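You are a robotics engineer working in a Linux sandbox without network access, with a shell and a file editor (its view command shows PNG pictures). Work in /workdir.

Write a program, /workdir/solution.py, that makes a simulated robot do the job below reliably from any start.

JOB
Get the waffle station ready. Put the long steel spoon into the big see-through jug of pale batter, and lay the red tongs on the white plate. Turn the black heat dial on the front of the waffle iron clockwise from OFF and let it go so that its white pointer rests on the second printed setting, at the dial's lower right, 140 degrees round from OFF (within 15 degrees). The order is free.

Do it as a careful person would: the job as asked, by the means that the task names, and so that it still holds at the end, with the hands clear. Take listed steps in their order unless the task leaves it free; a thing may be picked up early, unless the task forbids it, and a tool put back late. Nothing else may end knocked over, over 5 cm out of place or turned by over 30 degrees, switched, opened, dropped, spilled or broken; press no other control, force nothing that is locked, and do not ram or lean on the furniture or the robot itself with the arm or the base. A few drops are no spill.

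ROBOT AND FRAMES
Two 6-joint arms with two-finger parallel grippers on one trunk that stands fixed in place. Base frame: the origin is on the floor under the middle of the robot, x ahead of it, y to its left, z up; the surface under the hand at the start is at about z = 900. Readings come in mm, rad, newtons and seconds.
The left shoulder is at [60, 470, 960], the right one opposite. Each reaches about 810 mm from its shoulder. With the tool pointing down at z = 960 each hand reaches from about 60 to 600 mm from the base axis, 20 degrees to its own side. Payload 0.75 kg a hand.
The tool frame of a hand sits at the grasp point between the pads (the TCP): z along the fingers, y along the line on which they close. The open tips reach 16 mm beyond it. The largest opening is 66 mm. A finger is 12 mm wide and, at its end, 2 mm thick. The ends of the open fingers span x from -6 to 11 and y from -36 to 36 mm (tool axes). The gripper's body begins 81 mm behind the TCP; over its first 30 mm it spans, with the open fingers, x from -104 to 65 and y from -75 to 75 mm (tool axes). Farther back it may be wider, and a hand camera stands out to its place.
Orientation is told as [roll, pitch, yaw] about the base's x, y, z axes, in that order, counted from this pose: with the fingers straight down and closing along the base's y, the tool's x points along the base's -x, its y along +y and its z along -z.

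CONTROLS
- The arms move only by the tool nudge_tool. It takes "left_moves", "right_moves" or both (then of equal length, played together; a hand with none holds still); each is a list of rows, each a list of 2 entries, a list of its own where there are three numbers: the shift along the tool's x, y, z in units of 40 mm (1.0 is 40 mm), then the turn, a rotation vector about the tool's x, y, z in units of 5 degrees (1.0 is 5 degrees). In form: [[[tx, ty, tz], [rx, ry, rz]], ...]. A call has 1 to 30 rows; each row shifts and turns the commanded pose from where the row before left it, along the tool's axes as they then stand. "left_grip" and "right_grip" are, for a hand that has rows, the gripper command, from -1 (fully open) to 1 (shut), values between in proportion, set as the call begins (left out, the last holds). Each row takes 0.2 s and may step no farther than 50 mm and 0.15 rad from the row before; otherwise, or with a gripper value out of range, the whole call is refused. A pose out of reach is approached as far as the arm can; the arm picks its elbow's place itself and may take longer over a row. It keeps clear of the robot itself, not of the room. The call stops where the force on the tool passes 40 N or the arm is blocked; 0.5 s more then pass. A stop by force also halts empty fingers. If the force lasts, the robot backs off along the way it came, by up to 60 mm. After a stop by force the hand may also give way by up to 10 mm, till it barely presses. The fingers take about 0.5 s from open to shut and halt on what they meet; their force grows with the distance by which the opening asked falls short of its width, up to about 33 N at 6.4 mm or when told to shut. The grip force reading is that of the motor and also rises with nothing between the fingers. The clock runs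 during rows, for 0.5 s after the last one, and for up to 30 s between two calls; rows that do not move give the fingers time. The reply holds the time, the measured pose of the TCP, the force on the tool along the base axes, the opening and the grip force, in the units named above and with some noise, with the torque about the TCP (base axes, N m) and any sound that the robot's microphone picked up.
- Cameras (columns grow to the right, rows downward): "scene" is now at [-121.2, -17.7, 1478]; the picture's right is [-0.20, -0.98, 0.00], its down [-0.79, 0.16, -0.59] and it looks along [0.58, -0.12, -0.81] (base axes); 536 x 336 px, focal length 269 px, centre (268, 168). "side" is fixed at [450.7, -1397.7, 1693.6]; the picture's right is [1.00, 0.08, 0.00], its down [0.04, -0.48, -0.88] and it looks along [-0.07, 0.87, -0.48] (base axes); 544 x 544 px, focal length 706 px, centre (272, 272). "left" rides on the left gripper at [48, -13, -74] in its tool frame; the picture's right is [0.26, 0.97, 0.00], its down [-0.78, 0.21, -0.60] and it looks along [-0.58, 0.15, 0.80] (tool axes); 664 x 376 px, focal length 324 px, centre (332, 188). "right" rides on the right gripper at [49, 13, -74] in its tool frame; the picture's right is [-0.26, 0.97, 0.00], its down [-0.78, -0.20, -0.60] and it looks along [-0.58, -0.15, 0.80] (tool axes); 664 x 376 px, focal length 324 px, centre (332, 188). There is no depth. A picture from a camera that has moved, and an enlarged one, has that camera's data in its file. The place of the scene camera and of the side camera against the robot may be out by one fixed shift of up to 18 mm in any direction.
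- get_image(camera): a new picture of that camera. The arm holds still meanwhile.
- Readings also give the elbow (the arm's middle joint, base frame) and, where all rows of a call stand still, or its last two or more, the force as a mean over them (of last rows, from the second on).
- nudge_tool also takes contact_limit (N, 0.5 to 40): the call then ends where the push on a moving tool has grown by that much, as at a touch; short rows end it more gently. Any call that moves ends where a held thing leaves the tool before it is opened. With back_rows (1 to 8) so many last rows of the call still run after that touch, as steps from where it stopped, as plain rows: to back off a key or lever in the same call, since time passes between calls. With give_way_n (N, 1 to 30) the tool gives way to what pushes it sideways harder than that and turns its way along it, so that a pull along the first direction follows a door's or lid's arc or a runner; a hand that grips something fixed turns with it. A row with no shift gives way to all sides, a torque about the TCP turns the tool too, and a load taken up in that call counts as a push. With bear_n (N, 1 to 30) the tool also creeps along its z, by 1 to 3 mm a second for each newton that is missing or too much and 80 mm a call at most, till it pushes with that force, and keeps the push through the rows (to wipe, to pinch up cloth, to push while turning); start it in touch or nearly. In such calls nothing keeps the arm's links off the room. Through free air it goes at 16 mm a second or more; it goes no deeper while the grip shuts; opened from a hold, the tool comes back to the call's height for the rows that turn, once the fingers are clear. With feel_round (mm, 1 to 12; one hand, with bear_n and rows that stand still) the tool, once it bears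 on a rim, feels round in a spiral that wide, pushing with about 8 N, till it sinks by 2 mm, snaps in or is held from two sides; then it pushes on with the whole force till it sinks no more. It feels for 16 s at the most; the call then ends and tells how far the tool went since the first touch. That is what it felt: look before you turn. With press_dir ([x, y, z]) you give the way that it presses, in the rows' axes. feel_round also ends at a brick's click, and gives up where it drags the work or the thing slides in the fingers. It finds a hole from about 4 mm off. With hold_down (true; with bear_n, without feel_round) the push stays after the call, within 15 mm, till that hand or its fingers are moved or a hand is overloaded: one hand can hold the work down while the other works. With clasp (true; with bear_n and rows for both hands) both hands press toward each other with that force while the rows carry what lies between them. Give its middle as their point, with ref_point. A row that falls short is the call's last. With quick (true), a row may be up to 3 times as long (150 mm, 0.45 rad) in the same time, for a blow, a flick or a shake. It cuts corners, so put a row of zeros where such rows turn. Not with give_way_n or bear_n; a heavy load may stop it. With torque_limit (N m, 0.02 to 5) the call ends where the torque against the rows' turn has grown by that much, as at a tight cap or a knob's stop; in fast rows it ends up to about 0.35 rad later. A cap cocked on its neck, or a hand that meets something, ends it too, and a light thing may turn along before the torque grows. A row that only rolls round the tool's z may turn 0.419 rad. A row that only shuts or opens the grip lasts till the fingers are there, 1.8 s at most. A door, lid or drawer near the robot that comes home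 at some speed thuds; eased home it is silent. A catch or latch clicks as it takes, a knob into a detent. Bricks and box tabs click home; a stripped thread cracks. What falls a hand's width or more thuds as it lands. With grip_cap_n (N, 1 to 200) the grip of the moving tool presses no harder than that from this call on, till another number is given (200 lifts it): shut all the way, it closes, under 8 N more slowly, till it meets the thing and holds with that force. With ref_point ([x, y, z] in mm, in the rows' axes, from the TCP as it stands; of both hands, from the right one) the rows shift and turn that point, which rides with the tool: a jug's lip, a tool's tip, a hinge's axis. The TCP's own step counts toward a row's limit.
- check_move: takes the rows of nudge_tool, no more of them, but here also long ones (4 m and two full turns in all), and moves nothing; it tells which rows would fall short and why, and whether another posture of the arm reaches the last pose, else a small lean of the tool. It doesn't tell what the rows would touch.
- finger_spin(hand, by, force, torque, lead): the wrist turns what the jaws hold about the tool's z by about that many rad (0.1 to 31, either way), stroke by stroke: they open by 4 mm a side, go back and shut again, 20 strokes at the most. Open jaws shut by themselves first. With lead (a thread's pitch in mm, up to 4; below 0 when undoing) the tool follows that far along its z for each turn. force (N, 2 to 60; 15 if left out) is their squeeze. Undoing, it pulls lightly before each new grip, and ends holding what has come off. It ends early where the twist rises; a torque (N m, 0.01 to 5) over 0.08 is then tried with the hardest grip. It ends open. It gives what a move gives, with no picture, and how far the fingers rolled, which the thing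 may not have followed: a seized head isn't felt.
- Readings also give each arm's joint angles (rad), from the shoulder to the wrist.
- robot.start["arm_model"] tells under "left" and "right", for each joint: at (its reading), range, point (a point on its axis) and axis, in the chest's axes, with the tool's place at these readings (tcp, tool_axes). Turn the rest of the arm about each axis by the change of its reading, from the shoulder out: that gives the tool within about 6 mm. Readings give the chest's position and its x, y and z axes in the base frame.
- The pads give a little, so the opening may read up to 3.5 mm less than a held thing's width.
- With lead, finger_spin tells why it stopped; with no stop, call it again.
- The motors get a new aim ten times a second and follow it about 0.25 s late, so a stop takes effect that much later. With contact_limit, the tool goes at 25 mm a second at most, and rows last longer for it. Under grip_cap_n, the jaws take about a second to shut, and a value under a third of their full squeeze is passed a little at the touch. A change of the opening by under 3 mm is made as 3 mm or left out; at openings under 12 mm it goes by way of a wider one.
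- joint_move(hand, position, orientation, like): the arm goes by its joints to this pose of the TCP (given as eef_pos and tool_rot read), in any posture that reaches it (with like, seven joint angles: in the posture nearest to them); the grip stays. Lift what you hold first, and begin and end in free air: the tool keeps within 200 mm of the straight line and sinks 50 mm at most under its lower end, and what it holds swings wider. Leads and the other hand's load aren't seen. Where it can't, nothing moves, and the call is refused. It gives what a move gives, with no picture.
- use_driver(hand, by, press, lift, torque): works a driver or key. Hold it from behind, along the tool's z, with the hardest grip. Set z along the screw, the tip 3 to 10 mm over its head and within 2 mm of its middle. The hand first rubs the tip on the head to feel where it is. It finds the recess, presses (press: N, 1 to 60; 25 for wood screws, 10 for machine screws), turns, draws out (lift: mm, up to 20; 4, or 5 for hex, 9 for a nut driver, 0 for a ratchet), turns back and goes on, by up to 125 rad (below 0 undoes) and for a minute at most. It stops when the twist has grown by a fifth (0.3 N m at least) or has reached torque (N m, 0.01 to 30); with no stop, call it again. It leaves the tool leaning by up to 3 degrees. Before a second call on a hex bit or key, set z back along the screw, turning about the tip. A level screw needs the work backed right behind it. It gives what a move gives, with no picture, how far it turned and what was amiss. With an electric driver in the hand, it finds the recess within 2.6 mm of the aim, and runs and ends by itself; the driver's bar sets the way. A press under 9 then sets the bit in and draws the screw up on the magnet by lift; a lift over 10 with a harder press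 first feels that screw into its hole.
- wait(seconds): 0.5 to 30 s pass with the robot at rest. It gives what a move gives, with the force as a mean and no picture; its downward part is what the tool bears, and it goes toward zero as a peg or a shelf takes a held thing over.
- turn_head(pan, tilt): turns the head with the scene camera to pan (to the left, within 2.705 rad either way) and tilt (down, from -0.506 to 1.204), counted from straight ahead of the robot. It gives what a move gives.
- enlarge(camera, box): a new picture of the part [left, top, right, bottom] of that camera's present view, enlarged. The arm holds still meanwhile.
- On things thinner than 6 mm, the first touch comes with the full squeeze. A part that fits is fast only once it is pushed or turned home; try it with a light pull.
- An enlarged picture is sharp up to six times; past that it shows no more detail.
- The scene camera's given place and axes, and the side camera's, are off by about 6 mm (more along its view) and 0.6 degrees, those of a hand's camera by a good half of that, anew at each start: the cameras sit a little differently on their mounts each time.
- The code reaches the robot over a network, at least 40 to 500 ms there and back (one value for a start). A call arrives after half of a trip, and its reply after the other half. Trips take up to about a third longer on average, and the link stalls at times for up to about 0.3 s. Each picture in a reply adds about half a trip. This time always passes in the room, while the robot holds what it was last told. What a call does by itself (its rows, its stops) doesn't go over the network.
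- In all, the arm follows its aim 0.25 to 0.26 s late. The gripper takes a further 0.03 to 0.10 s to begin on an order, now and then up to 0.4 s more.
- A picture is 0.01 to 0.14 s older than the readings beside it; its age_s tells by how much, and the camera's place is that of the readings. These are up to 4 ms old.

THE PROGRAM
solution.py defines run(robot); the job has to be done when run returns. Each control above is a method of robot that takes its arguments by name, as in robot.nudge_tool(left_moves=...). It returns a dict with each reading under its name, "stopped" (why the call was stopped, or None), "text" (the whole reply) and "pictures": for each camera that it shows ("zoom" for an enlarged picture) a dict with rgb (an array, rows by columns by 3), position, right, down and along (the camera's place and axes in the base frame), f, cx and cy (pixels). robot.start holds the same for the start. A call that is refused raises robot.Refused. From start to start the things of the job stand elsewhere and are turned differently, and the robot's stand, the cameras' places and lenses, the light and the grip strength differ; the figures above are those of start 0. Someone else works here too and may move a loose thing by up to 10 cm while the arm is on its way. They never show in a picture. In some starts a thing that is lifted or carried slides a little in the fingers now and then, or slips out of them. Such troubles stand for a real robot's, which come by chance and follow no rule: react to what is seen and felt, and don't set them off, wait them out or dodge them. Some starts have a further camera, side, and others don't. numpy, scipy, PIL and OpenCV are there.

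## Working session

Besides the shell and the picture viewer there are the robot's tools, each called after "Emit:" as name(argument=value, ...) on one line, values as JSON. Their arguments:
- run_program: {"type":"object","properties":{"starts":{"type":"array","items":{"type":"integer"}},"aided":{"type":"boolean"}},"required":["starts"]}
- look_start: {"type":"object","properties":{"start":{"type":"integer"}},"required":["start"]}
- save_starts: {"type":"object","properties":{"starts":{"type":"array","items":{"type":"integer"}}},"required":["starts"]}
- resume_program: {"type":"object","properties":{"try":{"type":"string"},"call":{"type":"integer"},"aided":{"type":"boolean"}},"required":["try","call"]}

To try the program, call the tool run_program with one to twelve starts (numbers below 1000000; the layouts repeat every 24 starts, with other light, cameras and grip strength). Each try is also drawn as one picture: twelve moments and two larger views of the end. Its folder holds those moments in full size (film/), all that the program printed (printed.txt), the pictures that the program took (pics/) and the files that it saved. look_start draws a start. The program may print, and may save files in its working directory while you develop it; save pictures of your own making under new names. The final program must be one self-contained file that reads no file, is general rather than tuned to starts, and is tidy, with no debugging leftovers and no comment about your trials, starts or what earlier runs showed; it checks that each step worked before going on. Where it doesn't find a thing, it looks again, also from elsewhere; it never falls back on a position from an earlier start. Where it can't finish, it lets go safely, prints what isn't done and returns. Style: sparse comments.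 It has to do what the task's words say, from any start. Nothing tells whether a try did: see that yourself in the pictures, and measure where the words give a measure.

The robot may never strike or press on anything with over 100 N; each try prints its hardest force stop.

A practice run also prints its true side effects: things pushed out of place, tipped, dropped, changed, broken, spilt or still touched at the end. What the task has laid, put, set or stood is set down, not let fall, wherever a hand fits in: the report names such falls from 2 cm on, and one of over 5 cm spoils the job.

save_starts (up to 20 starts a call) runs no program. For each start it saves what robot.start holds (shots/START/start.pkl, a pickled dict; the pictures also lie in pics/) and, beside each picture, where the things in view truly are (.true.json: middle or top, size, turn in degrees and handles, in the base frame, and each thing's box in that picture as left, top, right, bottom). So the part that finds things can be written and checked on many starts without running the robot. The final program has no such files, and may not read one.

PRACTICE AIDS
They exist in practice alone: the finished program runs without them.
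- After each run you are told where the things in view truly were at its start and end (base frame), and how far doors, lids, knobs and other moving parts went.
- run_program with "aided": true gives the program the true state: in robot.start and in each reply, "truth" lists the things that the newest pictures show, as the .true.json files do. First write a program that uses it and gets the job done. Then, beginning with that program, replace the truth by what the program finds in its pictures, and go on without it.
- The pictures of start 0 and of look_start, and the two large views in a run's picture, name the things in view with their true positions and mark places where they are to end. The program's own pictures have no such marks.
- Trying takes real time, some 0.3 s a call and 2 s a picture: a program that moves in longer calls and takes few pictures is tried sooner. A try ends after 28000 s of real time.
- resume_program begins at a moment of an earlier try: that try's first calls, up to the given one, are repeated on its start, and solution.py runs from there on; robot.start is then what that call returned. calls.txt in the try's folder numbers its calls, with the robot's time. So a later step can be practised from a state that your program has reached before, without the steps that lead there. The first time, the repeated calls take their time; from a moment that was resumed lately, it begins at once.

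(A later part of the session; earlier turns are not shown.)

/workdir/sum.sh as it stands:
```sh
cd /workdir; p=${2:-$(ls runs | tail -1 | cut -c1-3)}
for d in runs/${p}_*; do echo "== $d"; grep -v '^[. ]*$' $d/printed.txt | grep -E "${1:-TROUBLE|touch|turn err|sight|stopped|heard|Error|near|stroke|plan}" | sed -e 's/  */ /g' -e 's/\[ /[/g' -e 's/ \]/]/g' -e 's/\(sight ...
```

Emit:
run_program(starts=[0,1,2,5,14,17], aided=true)

```text
start 0: the program ran to its end; ended at 239 s after 134 calls; force stops 0; side effects: none; picture: runs/017_start0/film.png
truly, at the start (base frame, mm): spoon middle [264.0, 119.0, 909.0], turned -73.0 degrees; batter jug middle [548.0, 168.0, 973.0], turned -60.0 degrees; tongs middle [415.0, -139.0, 915.0], turned -65.0 degrees; side plate middle [435.0, -506.0, 910.0], turned -44.0 degrees; waffle heat dial middle [532.0, -19.0, 964.0], turned to 0.0 degrees (shut 0.0, open 210.0); blender speed dial middle [650.0, 671.0, 1066.0], turned to 0.0 degrees (shut 0.0, open 120.0)
truly, at the end (base frame, mm): spoon middle [556.0, 173.0, 990.0], turned 154.0 degrees; batter jug middle [548.0, 168.0, 973.0], turned -60.0 degrees; tongs middle [426.0, -520.0, 932.0], turned 2.0 degrees; side plate middle [435.0, -506.0, 910.0], turned -44.0 degrees; waffle heat dial middle [532.0, -19.0, 964.0], turned to 142.2 degrees (shut 0.0, open 210.0); blender speed dial middle [650.0, 671.0, 1066.0], turned to 0.0 degrees (shut 0.0, open 120.0)
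truly, parts that move: waffle heat dial turns from 0 (shut) to 210 (open) degrees: 0 at the start, 0 to 142.2 on the way, 142.2 at the end; blender speed dial turns from 0 (shut) to 120 (open) degrees: 0 at the start, 0 to 0 on the way, 0 at the end; top counter unit drawer slides from 0 (shut) to 475 (open) mm: 0 at the start, 0 to 0 on the way, 0 at the end; waffle iron lid turns from 0 (shut) to 86 (open) degrees: -0 at the start, -0 to -0 on the way, -0 at the end; second counter unit drawer slides from 0 (shut) to 475 (open) mm: 0 at the start, 0 to 0 on the way, 0 at the end
                                                                                                                                                                                                                                                                                                                                                                                                                                                                                                                                                                                                                                                                                                                                                                                                                                                                                                                                                                                                                                                                                                                                                                                                                                                                                                                                                                                                                                                                                                                                                                                                                                                                                                                                                                                                                                                                                   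                                                                                                                                                                                                                                                                                                                                                                                                                                                                                                                                                                                                                                                                                                               .

start 1: the program crashed; ended at 87 s after 53 calls; force stops 1, the hardest at 48 N; side effects: none; picture: runs/017_start1/film.png
truly, at the start (base frame, mm): spoon middle [390.0, 195.0, 909.0], turned 66.0 degrees; batter jug middle [592.0, 273.0, 973.0], turned 17.0 degrees; tongs middle [300.0, -151.0, 915.0], turned -123.0 degrees; side plate middle [361.0, -463.0, 910.0], turned -11.0 degrees; waffle heat dial middle [532.0, 31.0, 964.0], turned to 0.0 degrees (shut 0.0, open 210.0); blender speed dial middle [650.0, 721.0, 1066.0], turned to 0.0 degrees (shut 0.0, open 120.0)
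truly, at the end (base frame, mm): spoon middle [390.0, 195.0, 909.0], turned 66.0 degrees; batter jug middle [592.0, 273.0, 973.0], turned 17.0 degrees; tongs middle [300.0, -151.0, 915.0], turned -123.0 degrees; side plate middle [361.0, -463.0, 910.0], turned -11.0 degrees; waffle heat dial middle [532.0, 31.0, 964.0], turned to 62.4 degrees (shut 0.0, open 210.0); waffle iron lid middle [711.0, -68.0, 1127.0], turned to -0.0 degrees (shut 0.0, open 86.0); waffle iron middle [742.0, -68.0, 1040.0], turned -90.0 degrees; top counter unit drawer middle [452.0, -99.0, 779.0], slid to 0.0 (shut 0.0, open 475.0); jar lid middle [768.0, 342.0, 1026.0], turned 125.0 degrees; jar mug middle [758.0, 356.0, 964.0], turned 125.0 degrees; measuring jug middle [858.0, 276.0, 961.0], turned -121.0 degrees; second counter unit drawer middle [452.0, -99.0, 635.0], slid to 0.0 (shut 0.0, open 475.0)
truly, parts that move: waffle heat dial turns from 0 (shut) to 210 (open) degrees: 0 at the start, 0 to 62.4 on the way, 62.4 at the end; blender speed dial turns from 0 (shut) to 120 (open) degrees: 0 at the start, 0 to 0 on the way, 0 at the end; top counter unit drawer slides from 0 (shut) to 475 (open) mm: 0 at the start, 0 to 0 on the way, 0 at the end; second counter unit drawer slides from 0 (shut) to 475 (open) mm: 0 at the start, 0 to 0 on the way, 0 at the end; waffle iron lid turns from 0 (shut) to 86 (open) degrees: -0 at the start, -0 to -0 on the way, -0 at the end
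 0.00
     #44 t72.0 l 1 {} [510.8  65.4 966.6] F [-12.  13.   2.] gap 21.60 0.10  0.00
   reach err [-1.5  1.8 -9.6] [-0.1  0.8  0.5]
     #45 t73.2 l 2 {} [513.3  65.1 971.2] F [-2.  5. -6.] gap 21.60 0.00  0.00
   reach err [ 1.   1.5 -5. ] [-0.4  0.6 -0.3]
     #46 t74.2 l 1 {} [512.4  62.9 972.7] F [ 5. -3. -6.] gap 21.60 0.10  0.00
   reach err [ 0.1 -0.7 -3.5] [-0.3  0.3  0.2]
     #47 t76.0 l 5 {} [522.6  55.8 967. ] F [-18.  18.   4.] gap 21.60 0.10  -0.00
   reach err [-3.8 -1.7  0.1] [0.3 0.1 0.1]
     #48 t77.0 l 1 {} [522.8  54.2 966.4] F [-22.  18.   4.] gap 21.60 0.10  -0.00
   reach err [-3.6 -3.3 -0.5] [0.5 0.3 0.1]
     #49 t78.0 l 1 {} [523.2  54.  966.2] F [-23.  17.   6.] gap 21.60 0.10  -0.00
   reach err [-3.2 -3.5 -0.7] [ 0.3  0.1 -0.3]
     #50 t79.0 l 1 {} [523.5  53.4 966.2] F [-19.   6.   7.] gap 21.60 0.50  0.10
   reach err [-2.9 -4.1 -0.7] [ 0.3 -0.  -0.4]
     #51 t81.8 l 6 {'cap_n': 12.0, '_grip': 1.0} [525.4  57.4 965.7] F [-26.  14.   8.] gap 12.00 12.00  0.20
     #52 t84.7 l 22 {} [523.7  53.9 968.4] F [ 0. -0.  2.] gap 13.30 13.10 stopped in row 11 (left hand): the force on the tool passed its limit  59.50 stops so far: 1, the hardest at 48 N
TROUBLE the left arm was stopped: stopped in row 11 (left hand): the force on the tool passed its limit at 48 N (the readings are from after the stop); the commanded pose is now the measured one
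  travel left 0.00 [[429.0, 161.0, 1147.0], [240.0, 560.0, 1170.0]]
     #53 t87.0 l 26 {} [ 501.    90.9 1041. ] F [-1.  2. -1.] gap 0.00 16.10 stopped in row 3 (left hand): the held thing left the tool; the comman 62.40 stops so far: 1, the hardest at 48 N
Traceback (most recent call last):
  File "solution.py", line 1030, in run
    station.rest()
    ~~~~~~~~~~~~^^
  File "solution.py", line 1000, in rest
    arm.travel(arm.rest, self.solids())
    ~~~~~~~~~~^^^^^^^^^^^^^^^^^^^^^^^^^
  File "solution.py", line 696, in travel
    self.move(path, 30 if len(self.held) else 40)
    ~~~~~~~~~^^^^^^^^^^^^^^^^^^^^^^^^^^^^^^^^^^^^
  File "solution.py", line 639, in move
    raise Trouble(f"the {self.name} arm was stopped: {stopped}")
<run_path>.Trouble: the left arm was stopped: stopped in row 3 (left hand): the held thing left the tool; the commanded pose is now the measured one

start 2: the program ran to its end; ended at 231 s after 126 calls; force stops 0; side effects: none; picture: runs/017_start2/film.png
truly, at the start (base frame, mm): spoon middle [500.0, 376.0, 909.0], turned 83.0 degrees; batter jug middle [630.0, 392.0, 973.0], turned -162.0 degrees; tongs middle [457.0, 38.0, 915.0], turned -69.0 degrees; side plate middle [369.0, -269.0, 910.0], turned 57.0 degrees; waffle heat dial middle [582.0, 81.0, 964.0], turned to 0.0 degrees (shut 0.0, open 210.0)
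truly, at the end (base frame, mm): spoon middle [667.0, 393.0, 992.0], turned 168.0 degrees; batter jug middle [630.0, 392.0, 973.0], turned -162.0 degrees; tongs middle [371.0, -300.0, 931.0], turned -118.0 degrees; side plate middle [369.0, -269.0, 910.0], turned 57.0 degrees; waffle heat dial middle [582.0, 81.0, 964.0], turned to 146.6 degrees (shut 0.0, open 210.0)
truly, parts that move: waffle heat dial turns from 0 (shut) to 210 (open) degrees: 0 at the start, 0 to 147.4 on the way, 146.6 at the end; top counter unit drawer slides from 0 (shut) to 475 (open) mm: 0 at the start, 0 to 0 on the way, 0 at the end; waffle iron lid turns from 0 (shut) to 86 (open) degrees: -0 at the start, -0 to -0 on the way, -0 at the end; second counter unit drawer slides from 0 (shut) to 475 (open) mm: 0 at the start, 0 to 0 on the way, 0 at the end; third counter unit drawer slides from 0 (shut) to 475 (open) mm: 0 at the start, 0 to 0 on the way, 0 at the end; blender speed dial turns from 0 (shut) to 120 (open) degrees: 0 at the start, 0 to 0 on the way, 0 at the end; frothing disc turns from 0 (shut) to 360 (open) degrees: 0 at the start, 0 to 0 on the way, 0 at the end; blender hood turns from 0 (shut) to 98 (open) degrees: -0 at the start, -0 to -0 on the way, -0 at the end
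                                                                                                                                                                                                                                                                                                                                                                                                                                                                                                                                                                                                                                                                                                                                                                                                                                                                                                                                                                                                                                                                                                                                                                                                                                                                                                                                                                                                                                                                                                                                                                                                                                                                                                                                                                                                                                                                                                                                                                                                                                                                                                                                                                                                                                                                                                                                                                                                                                                                                                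                                                                                                  .

start 5: the program ran to its end; ended at 235 s after 120 calls; force stops 0; side effects: none; picture: runs/017_start5/film.png
truly, at the start (base frame, mm): spoon middle [333.0, 164.0, 909.0], turned -179.0 degrees; batter jug middle [517.0, 303.0, 973.0], turned -163.0 degrees; tongs middle [339.0, -90.0, 915.0], turned -61.0 degrees; side plate middle [445.0, -447.0, 910.0], turned -4.0 degrees; waffle heat dial middle [532.0, 31.0, 964.0], turned to 0.0 degrees (shut 0.0, open 210.0)
truly, at the end (base frame, mm): spoon middle [333.0, 164.0, 909.0], turned -179.0 degrees; batter jug middle [517.0, 303.0, 973.0], turned -163.0 degrees; tongs middle [475.0, -462.0, 932.0], turned -114.0 degrees; side plate middle [445.0, -447.0, 910.0], turned -4.0 degrees; waffle heat dial middle [532.0, 31.0, 964.0], turned to 141.6 degrees (shut 0.0, open 210.0)
truly, parts that move: waffle heat dial turns from 0 (shut) to 210 (open) degrees: 0 at the start, 0 to 141.7 on the way, 141.6 at the end; top counter unit drawer slides from 0 (shut) to 475 (open) mm: 0 at the start, 0 to 0 on the way, 0 at the end; second counter unit drawer slides from 0 (shut) to 475 (open) mm: 0 at the start, 0 to 0 on the way, 0 at the end; waffle iron lid turns from 0 (shut) to 86 (open) degrees: -0 at the start, -0 to -0 on the way, -0 at the end; blender speed dial turns from 0 (shut) to 120 (open) degrees: 0 at the start, 0 to 0 on the way, 0 at the end
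                                                                                                                                                                                                                                                                                                                                                                                                                                                                                                                                                                                                                                                                                                                                                                                                                                                                                                                                                                                                                                                                                                                                                                                                                                                                                                                                                                                                                                                                                                                                                                                                                                                                                                                                                                                                                                                                                                                                                                                                                                                                                                                                                                                                                                                                                                                                                                                                                                                                                                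                                                                                                  .

start 14: the program ran to its end; ended at 200 s after 120 calls; force stops 1, the hardest at 40 N; side effects: none; picture: runs/017_start14/film.png
truly, at the start (base frame, mm): spoon middle [347.0, 174.0, 909.0], turned 160.0 degrees; batter jug middle [537.0, 153.0, 973.0], turned -79.0 degrees; tongs middle [367.0, -154.0, 915.0], turned 141.0 degrees; side plate middle [360.0, -507.0, 910.0], turned -151.0 degrees; waffle heat dial middle [532.0, -19.0, 964.0], turned to 0.0 degrees (shut 0.0, open 210.0); blender speed dial middle [650.0, 671.0, 1066.0], turned to 0.0 degrees (shut 0.0, open 120.0)
truly, at the end (base frame, mm): spoon middle [560.0, 160.0, 994.0], turned 156.0 degrees; batter jug middle [537.0, 153.0, 973.0], turned -79.0 degrees; tongs middle [367.0, -154.0, 915.0], turned 141.0 degrees; side plate middle [360.0, -507.0, 910.0], turned -151.0 degrees; waffle heat dial middle [532.0, -19.0, 964.0], turned to 142.5 degrees (shut 0.0, open 210.0); blender speed dial middle [650.0, 671.0, 1066.0], turned to 0.0 degrees (shut 0.0, open 120.0)
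truly, parts that move: waffle heat dial turns from 0 (shut) to 210 (open) degrees: 0 at the start, 0 to 142.5 on the way, 142.5 at the end; blender speed dial turns from 0 (shut) to 120 (open) degrees: 0 at the start, 0 to 0 on the way, 0 at the end; top counter unit drawer slides from 0 (shut) to 475 (open) mm: 0 at the start, 0 to 0 on the way, 0 at the end; waffle iron lid turns from 0 (shut) to 86 (open) degrees: -0 at the start, -0 to -0 on the way, -0 at the end; second counter unit drawer slides from 0 (shut) to 475 (open) mm: 0 at the start, 0 to 0 on the way, 0 at the end
                                                                                                                                                                                                                                                                                                                                                                                                                                                                                                                                                                                                                                                                                                                                                                                                                                                                                                                                                                                                                                                                                                                                                                                                                                                                                                                                                                                                                                                                                                                                                                                                                                                                                                                                                                                                                                                                                   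                                                                                                                                                                                                                                                                                                                                                                                                                                                                                                                                                                                                                                                                                                               .

start 17: the program ran to its end; ended at 237 s after 131 calls; force stops 2, the hardest at 46 N; side effects: none; picture: runs/017_start17/film.png
truly, at the start (base frame, mm): spoon middle [339.0, 196.0, 909.0], turned -4.0 degrees; batter jug middle [570.0, 252.0, 973.0], turned -129.0 degrees; tongs middle [342.0, 2.0, 915.0], turned -172.0 degrees; side plate middle [348.0, -241.0, 910.0], turned 11.0 degrees; waffle heat dial middle [532.0, -69.0, 964.0], turned to 0.0 degrees (shut 0.0, open 210.0); blender speed dial middle [650.0, 621.0, 1066.0], turned to 0.0 degrees (shut 0.0, open 120.0); pulse key middle [655.0, 691.0, 1059.0], slid to -0.0 (shut 0.0, open 2.0)
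truly, at the end (base frame, mm): spoon middle [602.0, 246.0, 993.0], turned 153.0 degrees; batter jug middle [571.0, 251.0, 973.0], turned -130.0 degrees; tongs middle [342.0, 2.0, 915.0], turned -172.0 degrees; side plate middle [348.0, -241.0, 910.0], turned 11.0 degrees; waffle heat dial middle [532.0, -69.0, 964.0], turned to 128.4 degrees (shut 0.0, open 210.0); blender speed dial middle [650.0, 621.0, 1066.0], turned to 0.0 degrees (shut 0.0, open 120.0)
truly, parts that move: waffle heat dial turns from 0 (shut) to 210 (open) degrees: 0 at the start, 0 to 147.9 on the way, 128.4 at the end; blender speed dial turns from 0 (shut) to 120 (open) degrees: 0 at the start, 0 to 0 on the way, 0 at the end; pulse key slides from 0 (shut) to 2 (open) mm: -0 at the start, -0 to -0 on the way, -0 at the end; top counter unit drawer slides from 0 (shut) to 475 (open) mm: 0 at the start, 0 to 0 on the way, 0 at the end; waffle iron lid turns from 0 (shut) to 86 (open) degrees: -0 at the start, -0 to -0 on the way, -0 at the end; second counter unit drawer slides from 0 (shut) to 475 (open) mm: 0 at the start, 0 to 0 on the way, 0 at the end; frothing disc turns from 0 (shut) to 360 (open) degrees: 0 at the start, 0 to 0 on the way, 0 at the end; blender hood turns from 0 (shut) to 98 (open) degrees: -0 at the start, -0 to -0 on the way, -0 at the end
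                                                                                                                                                                                                                                                                                                                                                                                                                                                                                                                                                                                                                                                                                                                                                                                                                                                                                                                                                                                                                                                                                                                                                                                                                                                                                                                                                                                                                                                                                                                                                                                                                                                                                                                                                                                                                                                                                                                                                                                                                                                                                                                                                                                                                                                                                                                                                                                                                                                                                                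                                                                                                  .
```

```bash
bash /workdir/sum.sh
```

```text
== runs/017_start0
 plan tongs right 0 0.96 1.00; sight tongs 0.94 [-2.9 -6.7 -3.3]; near 0.94 0.75; touch [1.1 -3.4 -0.7]; sight plate 0.47 [-0. 1. -5.];TROUBLE the plate is not where it was seen; #29 t48.9 r 2 {'_grip': -1.0} [241.1 -558.6 1178.8] F [6. -4. 6.] gap 66.00 0.00 0.00 heard: thud; plan tongs right 2 0.48 0.48; sight tongs 0.60 [22.1 -7.6 5.6]; near 0.59 0.71; touch [1. -1.4 -9.8]; sight plate 0.82 [5. 0. 2.7]; touch [3.9 1.1 7.9]; stroke 0.42 left 0 29 [-0.4 140.]; sight dial 0.45 [-0. -8.9 1.6]; sight dial 0.45 [-1.1 -7.6 0.9]; turn err [-2.4 -2.6 -2.7] [0.2 -0.2 0.3]; plan spoon left 1 0.90 0.91; sight jug 0.50 [0.8 2. 10.8]; sight spoon 0.88 [1. -7.4 5.9]; near 0.87 0.62; touch [1.4 0.1 -2.5]; touch [1.9 -3.9 -14.9];
== runs/017_start1
 plan tongs right 1 0.96 1.00; sight tongs 0.50 [3.6 -24.6 2.8];TROUBLE the tongs is not where it was seen; plan tongs right 1 0.96 1.00; sight tongs 0.47 [10.7 -18.1 -3.7];TROUBLE the tongs is not where it was seen; plan tongs right 1 0.96 1.00; sight tongs 0.50 [3.2 -26.8 5.6];TROUBLE the tongs is not where it was seen; stroke 0.16 left -25 29 [0. 140.]; sight dial 0.73 [4.3 -2.2 -8.5]; sight dial 0.82 [11. 6.2 -6.6]; #52 t84.7 l 22 {} [523.7 53.9 968.4] F [0. -0. 2.] gap 13.30 13.10 stopped in row 11 (left hand): the force on the tool passed its limit 59.50 stops so far: 1, the harde;TROUBLE the left arm was stopped: stopped in row 11 (left hand): the force on the tool passed its limit at 48 N (the readings are from after the stop); the commanded pose; #53 t87.0 l 26 {} [501. 90.9 1041.] F [-1. 2. -1.] gap 0.00 16.10 stopped in row 3 (left hand): the held thing left the tool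; the comman 62.40 stops so far: 1, the harde; raise Trouble(f"the {self.name} arm was stopped: {stopped}");<run_path>.Trouble: the left arm was stopped: stopped in row 3 (left hand): the held thing left the tool; the commanded pose is now the measured one;
== runs/017_start14
 plan tongs right 1 0.96 1.00; sight tongs 0.58 [-44.7 27.2 14.6];TROUBLE the tongs is not where it was seen; plan tongs right 1 0.96 1.00; sight tongs 0.55 [-41.7 26.1 11.6];TROUBLE the tongs is not where it was seen; plan tongs right 1 0.96 1.00; sight tongs 0.54 [-46.7 29.1 17.4];TROUBLE the tongs is not where it was seen; stroke 0.17 left -10 29 [1.1 140.]; sight dial 0.55 [-23.7 2.5 2.9]; sight dial 0.45 [-25.3 0.3 3.6]; #48 t66.3 l 6 {'cap_n': 12.0, '_grip': 1.0} [513.1 -22.9 975.1] F [-6. 7. 0.] gap 9.80 16.70 stopped in row 1 (left hand): the force on the tool passed its limit a 1.10 ; turn err [-4.3 -1. -3.2] [0.6 -0.6 -0.5]; plan spoon left 3 -0.27 -0.27; plan spoon left 6 0.83 0.83; sight spoon 0.92 [-18. 10. 3.6]; near 0.87 0.77; touch [-0.1 -0.3 -1.6]; touch [-0.2 -2.3 -4.9]; plan spoon left 1 0.93 0.99; sight jug 0.63 [-20.7 8.5 5.7]; sight spoon 0.83 [-19.3 8.5 0.7]; near 0.86 0.64; touch [1.5 -0.9 1.4]; touch [3.5 -0.5 -10.2];
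== runs/017_start17
 plan tongs right 3 0.82 0.90; sight tongs 0.58 [-26.8 -4.1 13.4];TROUBLE the tongs is not where it was seen; plan tongs right 3 0.82 0.90; sight tongs 0.38 [-8.9 -1.1 4.1];TROUBLE the tongs is not where it was seen; plan tongs right 3 0.82 0.90; sight tongs 0.42 [-28.6 -2.9 18.3];TROUBLE the tongs is not where it was seen; stroke -0.02 left -5 29 [0. 140.]; sight dial 0.64 [24.1 4.7 -6.6]; sight dial 0.45 [26.8 2.8 -4.8];TROUBLE the left arm does not reach there; stroke -0.15 left -5 24 [-0.4 140.]; sight dial 0.55 [25.8 3.9 -5.5]; sight dial 0.55 [27.4 3.9 -4.4]; #65 t115.6 l 6 {'cap_n': 12.0, '_grip': 1.0} [520.5 -60.8 965.6] F [-4. 8. -0.] gap 8.70 20.60 stopped in row 1 (left hand): the force on the tool passed its limit a 0.1; turn err [-1.4 -2.2 -0.9] [-0.3 0.7 0.4]; stroke 0.39 right 15 24 [328.5 320.]; sight dial 0.55 [16.1 -12.4 -13.1]; sight dial 0.45 [20. -18.2 -9.]; #89 t157.4 r 6 {'cap_n': 12.0, '_grip': 1.0} [513.4 -79.9 965.7] F [-6. -3. 4.] gap 16.50 3.10 stopped in row 1 (right hand): the force on the tool passed its limit 128.; turn err [-2.2 1.5 1.] [-0.3 -0.3 0.7]; plan spoon left 1 0.91 0.99; sight jug 0.53 [13.2 -11.5 3.6]; sight spoon 0.85 [10.6 -5.5 0.6]; near 0.92 0.59; touch [0.6 -0.8 -0.6]; touch [5.1 -4.9 -7.];
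== runs/017_start2
 plan tongs right 7 -0.21 -0.21; plan tongs left 4 0.88 0.90; sight tongs 0.98 [-4.3 3.8 4.3]; near 0.94 0.69; touch [1.1 -0.5 -1.7]; touch [-2.1 -3.1 -2.5]; plan tongs right 1 0.96 1.00; sight tongs 0.89 [1.3 17.6 -8.6]; near 1.00 0.56; touch [1.3 2.4 6.9]; sight plate 0.98 [-7.8 4.3 1.7]; touch [0.8 -0.8 -1.6]; stroke 0.42 left 0 29 [0. 140.]; sight dial 0.64 [0.6 17.4 -7.4]; sight dial 0.45 [3.1 22.4 -5.]; turn err [-2.2 -2.2 -0.1] [0.1 -0.1 -1.2]; plan spoon left 1 0.94 0.99; sight jug 0.77 [4. 20.3 7.]; sight spoon 0.89 [-6.2 13.6 -3.]; near 0.89 0.60; touch [2.1 -2.3 0.3]; touch [5.4 0.7 -5.3];
== runs/017_start5
 plan tongs right 0 0.96 1.00; sight tongs 0.96 [31.4 -10.1 12.7]; near 0.97 0.75; touch [2. -0.2 -18.2]; sight plate 0.81 [24.4 -30.9 5.2]; touch [4.5 0.8 -5.8]; stroke 0.42 left 0 29 [-0.4 140.]; sight dial 0.55 [18.2 -8.7 -1.4]; sight dial 0.45 [19.1 -8.3 -0.3]; turn err [-4.6 -2.3 -1.3] [0.4 -0.2 0.3]; plan spoon left 3 0.42 0.42; sight jug 0.72 [12.1 -10.9 4.8]; sight spoon 0.94 [19.7 -12.1 -16.2]; near 1.00 0.59; touch [0.7 -0.3 18.2];TROUBLE something is in the fingers' way; plan spoon left 3 0.42 0.42; sight jug 0.73 [12.6 -9.9 3.8]; sight spoon 0.90 [19.4 -12.2 -18.1]; near 0.99 0.61; touch [-2.6 -0.9 20.2];TROUBLE something is in the fingers' way; plan spoon left 3 0.41 0.41; sight jug 0.74 [12.8 -9.9 3.9]; sight spoon 0.91 [20.5 -12. -20.]; near 0.99 0.60; touch [-0.4 -1. 22.2];TROUBLE something is in the fingers' way;
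```

```bash
cd /workdir && ls && cat build.sh && cat src/a_head.py src/dbg.py
```

```text
build.sh
data.py
dv.py
fing.npy
log.sh
mont.py
mount.npy
panel_avg.npy
pics
runs
shots
solution.py
src
start0
sum.sh
t1.py
t10.py
t11.py
t12.py
t13.py
t14.py
t2.py
t3.py
t4.py
t5.py
t6.py
t7.py
t8.py
t9.py
v
cd /workdir; cat src/a_head.py src/dbg.py src/b_see.py src/c_arm.py src/d_job.py > solution.py; python3 -c "import solution"
"""Waffle station: spoon into the batter jug, tongs onto the plate, heat dial to its second setting.

Lengths are in mm and angles in rad. A pose is a 4 x 4 matrix in the base frame.
"""
import itertools

import cv2
import numpy as np
from numpy.linalg import inv, norm
from scipy.optimize import least_squares
from scipy.spatial.transform import Rotation

DEG = np.pi / 180
X, Y, Z = np.eye(3)
DOWN = np.diag([-1.0, 1.0, -1.0])
COUNTER, COUNTER_EDGE = 900.0, 200.0

# The things, in their own frames.
SPOON_PROFILE = np.array([  # along, half width, height
    [-94, 0, 2], [-92, 4, 2], [-86, 6, 2], [-65, 6, 2], [-50, 5.3, 4], [-30, 4.5, 7.5], [0, 3.5, 12],
    [25, 2.8, 15], [32, 3, 15], [38, 11, 15], [48, 17.5, 14], [62, 19.5, 12], [76, 17, 11], [88, 10, 11],
    [94, 0, 11]])
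TONGS_SLEEVE, TONGS_BLADE = (-109, 35), (79, 135)
PLATE_RADIUS, PLATE_HEIGHT = 99.3, 19
JUG_FOOT, JUG_MOUTH, JUG_HEIGHT, JUG_HANDLE, JUG_FLOOR, BATTER = 42.5, 53.3, 144, 88, 6, 62
PANEL_WORDS = [  # text, right of the dial, above it, width, height
    ("OFF", 0, 32.3, 15.2, 6.0), ("160", 29.3, 11.0, 14.5, 6.8), ("190", 20.0, -24.7, 14.7, 6.8),
    ("220", -15.7, -27.9, 15.0, 6.8), ("HEAT", 80.7, -28.9, 25.0, 6.8), ("READY", 118.9, -28.9, 30.4, 6.8),
    ("WAFFLE", 77.1, 8.9, 23.9, 4.7), ("BAKER", 101.3, 8.9, 19.9, 4.7), ("DONE", 202.6, 22.5, 24.7, 6.6),
    ("HOT", 177.7, -26.9, 25.0, 8.8), ("PLATES", 216.8, -26.9, 45.7, 8.8)]
DIAL_HEIGHT, SKIRT_RADIUS, SKIRT_FRONT, FIN_HOLD, FIN_FRONT = 64, 20, 8, 17.5, 22.3
DIAL_GOAL = 140 * DEG

# What the arms keep clear of: boxes (low, high) and a radius by which their sides are rounded out.
SOLIDS = {
    "spoon": [((-95, -15, 0), (95, 15, 18), 5)],
    "tongs": [((-145, -30, 0), (135, 30, 30), 5)],
    "plate": [((0, 0, 0), (0, 0, PLATE_HEIGHT), PLATE_RADIUS)],
    "jug": [((0, 0, 0), (0, 0, JUG_HEIGHT), JUG_HANDLE)],
    "dial": [((0, -272, -64), (400, 50, 48), 0),  # the iron's body
             ((50, -210, 0), (400, 15, 216), 0),  # its lid
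             ((-25, -165, 111), (60, -35, 171), 0),  # the lid's handle
             ((55, 570, -64), (400, 900, 450), 0),  # the blender
             ((150, -900, -64), (400, 900, 900), 0)]}  # what stands along the wall

# The hand, in the tool frame.
TIP = np.array([3.0, 0.0, 16.0])
FINGER_OUTLINE = np.array([[14.3, 45.2, -14], [8.0, 32.7, 16], [-1.9, 32.4, 15.3], [-11.9, 35.05, -14]])
HAND_BOXES = [((-25, -45, -81), (31, 45, -50)), ((-25, -75, -104), (25, 75, -81)),
              ((25, -30, -95), (65, 30, -72)), ((-108, -22, -140), (-25, 22, -95)),
              ((-30, -30, -220), (30, 30, -104))]
FINGER_BOX = ((-6, -36, -20), (11, 36, 16))
FULL_GAP, EMPTY_GAP = 66.0, 2.0
STILL = [[0, 0, 0], [0, 0, 0]]

# The arm. Its joints are: swing, lean, elbow, forearm roll, wrist bend, hand roll.
SHOULDER = np.array([60.0, 470.0, 960.0])
UPPER_ARM, FOREARM, WRIST, FOREARM_RADIUS = 305.9, 300.0, 199.7, 35
JOINT_LOW = np.array([-2.95, -1.5, 0.15, -2.95, 0.15, -2.95])
JOINT_HIGH = np.array([2.95, 1.4, 2.6, 2.95, 2.18, 2.95])
JOINT_COMFORT = np.array([0.2, 0.2, 0.5, 0.2, 0.15, 0.15])


class Trouble(Exception):
    """A step did not work out."""


# ---------------------------------------------------------------- geometry

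def turn(vector):
    return Rotation.from_rotvec(vector).as_matrix()


def pose(place=(0, 0, 0), axes=np.eye(3)):
    """One pose, or a stack of them."""
    result = np.zeros(np.broadcast_shapes(np.shape(place)[:-1], np.shape(axes)[:-2]) + (4, 4))
    result[..., :3, :3], result[..., :3, 3], result[..., 3, 3] = axes, place, 1
    return result


def lying(x, y, yaw=0.0, z=COUNTER):
    return pose([x, y, z], turn(yaw * Z))


def at(frame, points):
    points = np.asarray(points, float)
    if points.ndim == 1:
        return frame[..., :3, :3] @ points + frame[..., :3, 3]
    return points @ np.swapaxes(frame[..., :3, :3], -1, -2) + frame[..., None, :3, 3]


def shifted(frame, shift):
    return pose(shift) @ frame


def turn_of(frame):
    return Rotation.from_matrix(frame[..., :3, :3]).as_rotvec()


def apart(a, b):
    return norm(a[:3, 3] - b[:3, 3])


def unit(vector):
    return vector / norm(vector, axis=-1, keepdims=True)


def grid(*ranges):
    return np.stack(np.meshgrid(*ranges, indexing="ij"), -1).reshape(-1, len(ranges))


def box_points(low, high):
    return grid(*(np.linspace(a, b, int((b - a) // 60) + 2) for a, b in zip(low, high)))


def circle(centres, radius, height, angles):
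    offsets = np.stack(np.broadcast_arrays(radius * np.cos(angles), radius * np.sin(angles), height), -1)
    return centres[:, None] + offsets


def distance(points, solids):
    nearest = np.full(points.shape[:-1], np.inf)
    for frame, low, high, radius in solids:
        local = at(inv(frame), points)
        beyond = np.maximum(np.maximum(low - local, local - high), 0)
        aside = np.maximum(np.hypot(beyond[..., 0], beyond[..., 1]) - radius, 0)
        nearest = np.minimum(nearest, np.hypot(aside, beyond[..., 2]))
    return nearest


def best_of(score, options):
    values = np.concatenate([score(options[i:i + 2000]) for i in range(0, len(options), 2000)])
    return options[np.argmax(values)], values.max()


def climb(score, start, steps, rounds=3):
    """Pattern search with shrinking steps."""
    pattern = grid(*[np.array([0, -1, 1, -2, 2]) * step for step in steps])
    for k in range(rounds):
        start, value = best_of(score, start + pattern * 0.5 ** k)
    return start, value


def adjust(score, frame, shifts, turns=(), rounds=3):
    """The best pose near a given one, searched in steps of these shifts and turns (base axes)."""
    steps = np.array([np.r_[shift, 0, 0, 0] for shift in shifts] + [np.r_[0, 0, 0, spin] for spin in turns])

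    def moved(amounts):
        twist = amounts @ steps
        return pose(frame[:3, 3] + twist[..., :3], turn(twist[..., 3:]) @ frame[:3, :3])

    return moved(climb(lambda p: score(moved(p)), np.zeros(len(steps)), np.ones(len(steps)), rounds)[0])


np.set_printoptions(precision=1, suppress=True, linewidth=220)
QUIET=False
def DBG(*a):
    if not QUIET: print(*[(f'{x:.2f}' if isinstance(x,(float,np.floating)) else (f'{x[:3,3]}{turn_of(x)/DEG}' if getattr(x,'shape',0)==(4,4) else x)) for x in a])
import pickle
def SAVE(tag,*a):
    import os
    k=0
    while os.path.exists(f'{tag}{k}.pkl'): k+=1
    pickle.dump([dict(rgb=np.uint8(x.rgb),position=x.origin,right=x.axes[0],down=x.axes[1],along=x.axes[2],f=x.f,cx=x.centre[0]+.5,cy=x.centre[1]+.5) if hasattr(x,'hidden') else x for x in a],open(f'{tag}{k}.pkl','wb'))
def END(): print(' '*3000+'.')
class WRAP:
    def __init__(s,r): s.r=r; s.start=r.start; s.Refused=r.Refused; s.n=0
    def __getattr__(s,k):
        def f(**a):
            o=getattr(s.r,k)(**a); s.n+=1
            if k=='nudge_tool':
                h='left' if 'left_moves' in a else 'right'
                t={t['name']:t for t in o.get('truth',[])}
                DBG(f'     #{s.n} t{o["time"]}',h[0],len(a[h+'_moves']),{k[-5:]:round(float(v),2) for k,v in a.items() if 'moves' not in k and 'dir' not in k},np.array(o[h+'_eef_pos']),'F',np.array(o[h+'_wrist_force']).round(),'gap',o[h+'_finger_gap'],o[h+'_gripper_force'],str(o['stopped'] or '')[:70],t.get('waffle heat dial',{}).get('now',''),*[l[:150] for l in o['text'].split('\n') if not l.startswith(('left_','right_','chest','head','time','left joints','right joints','stopped'))])
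            return o
        return f
```

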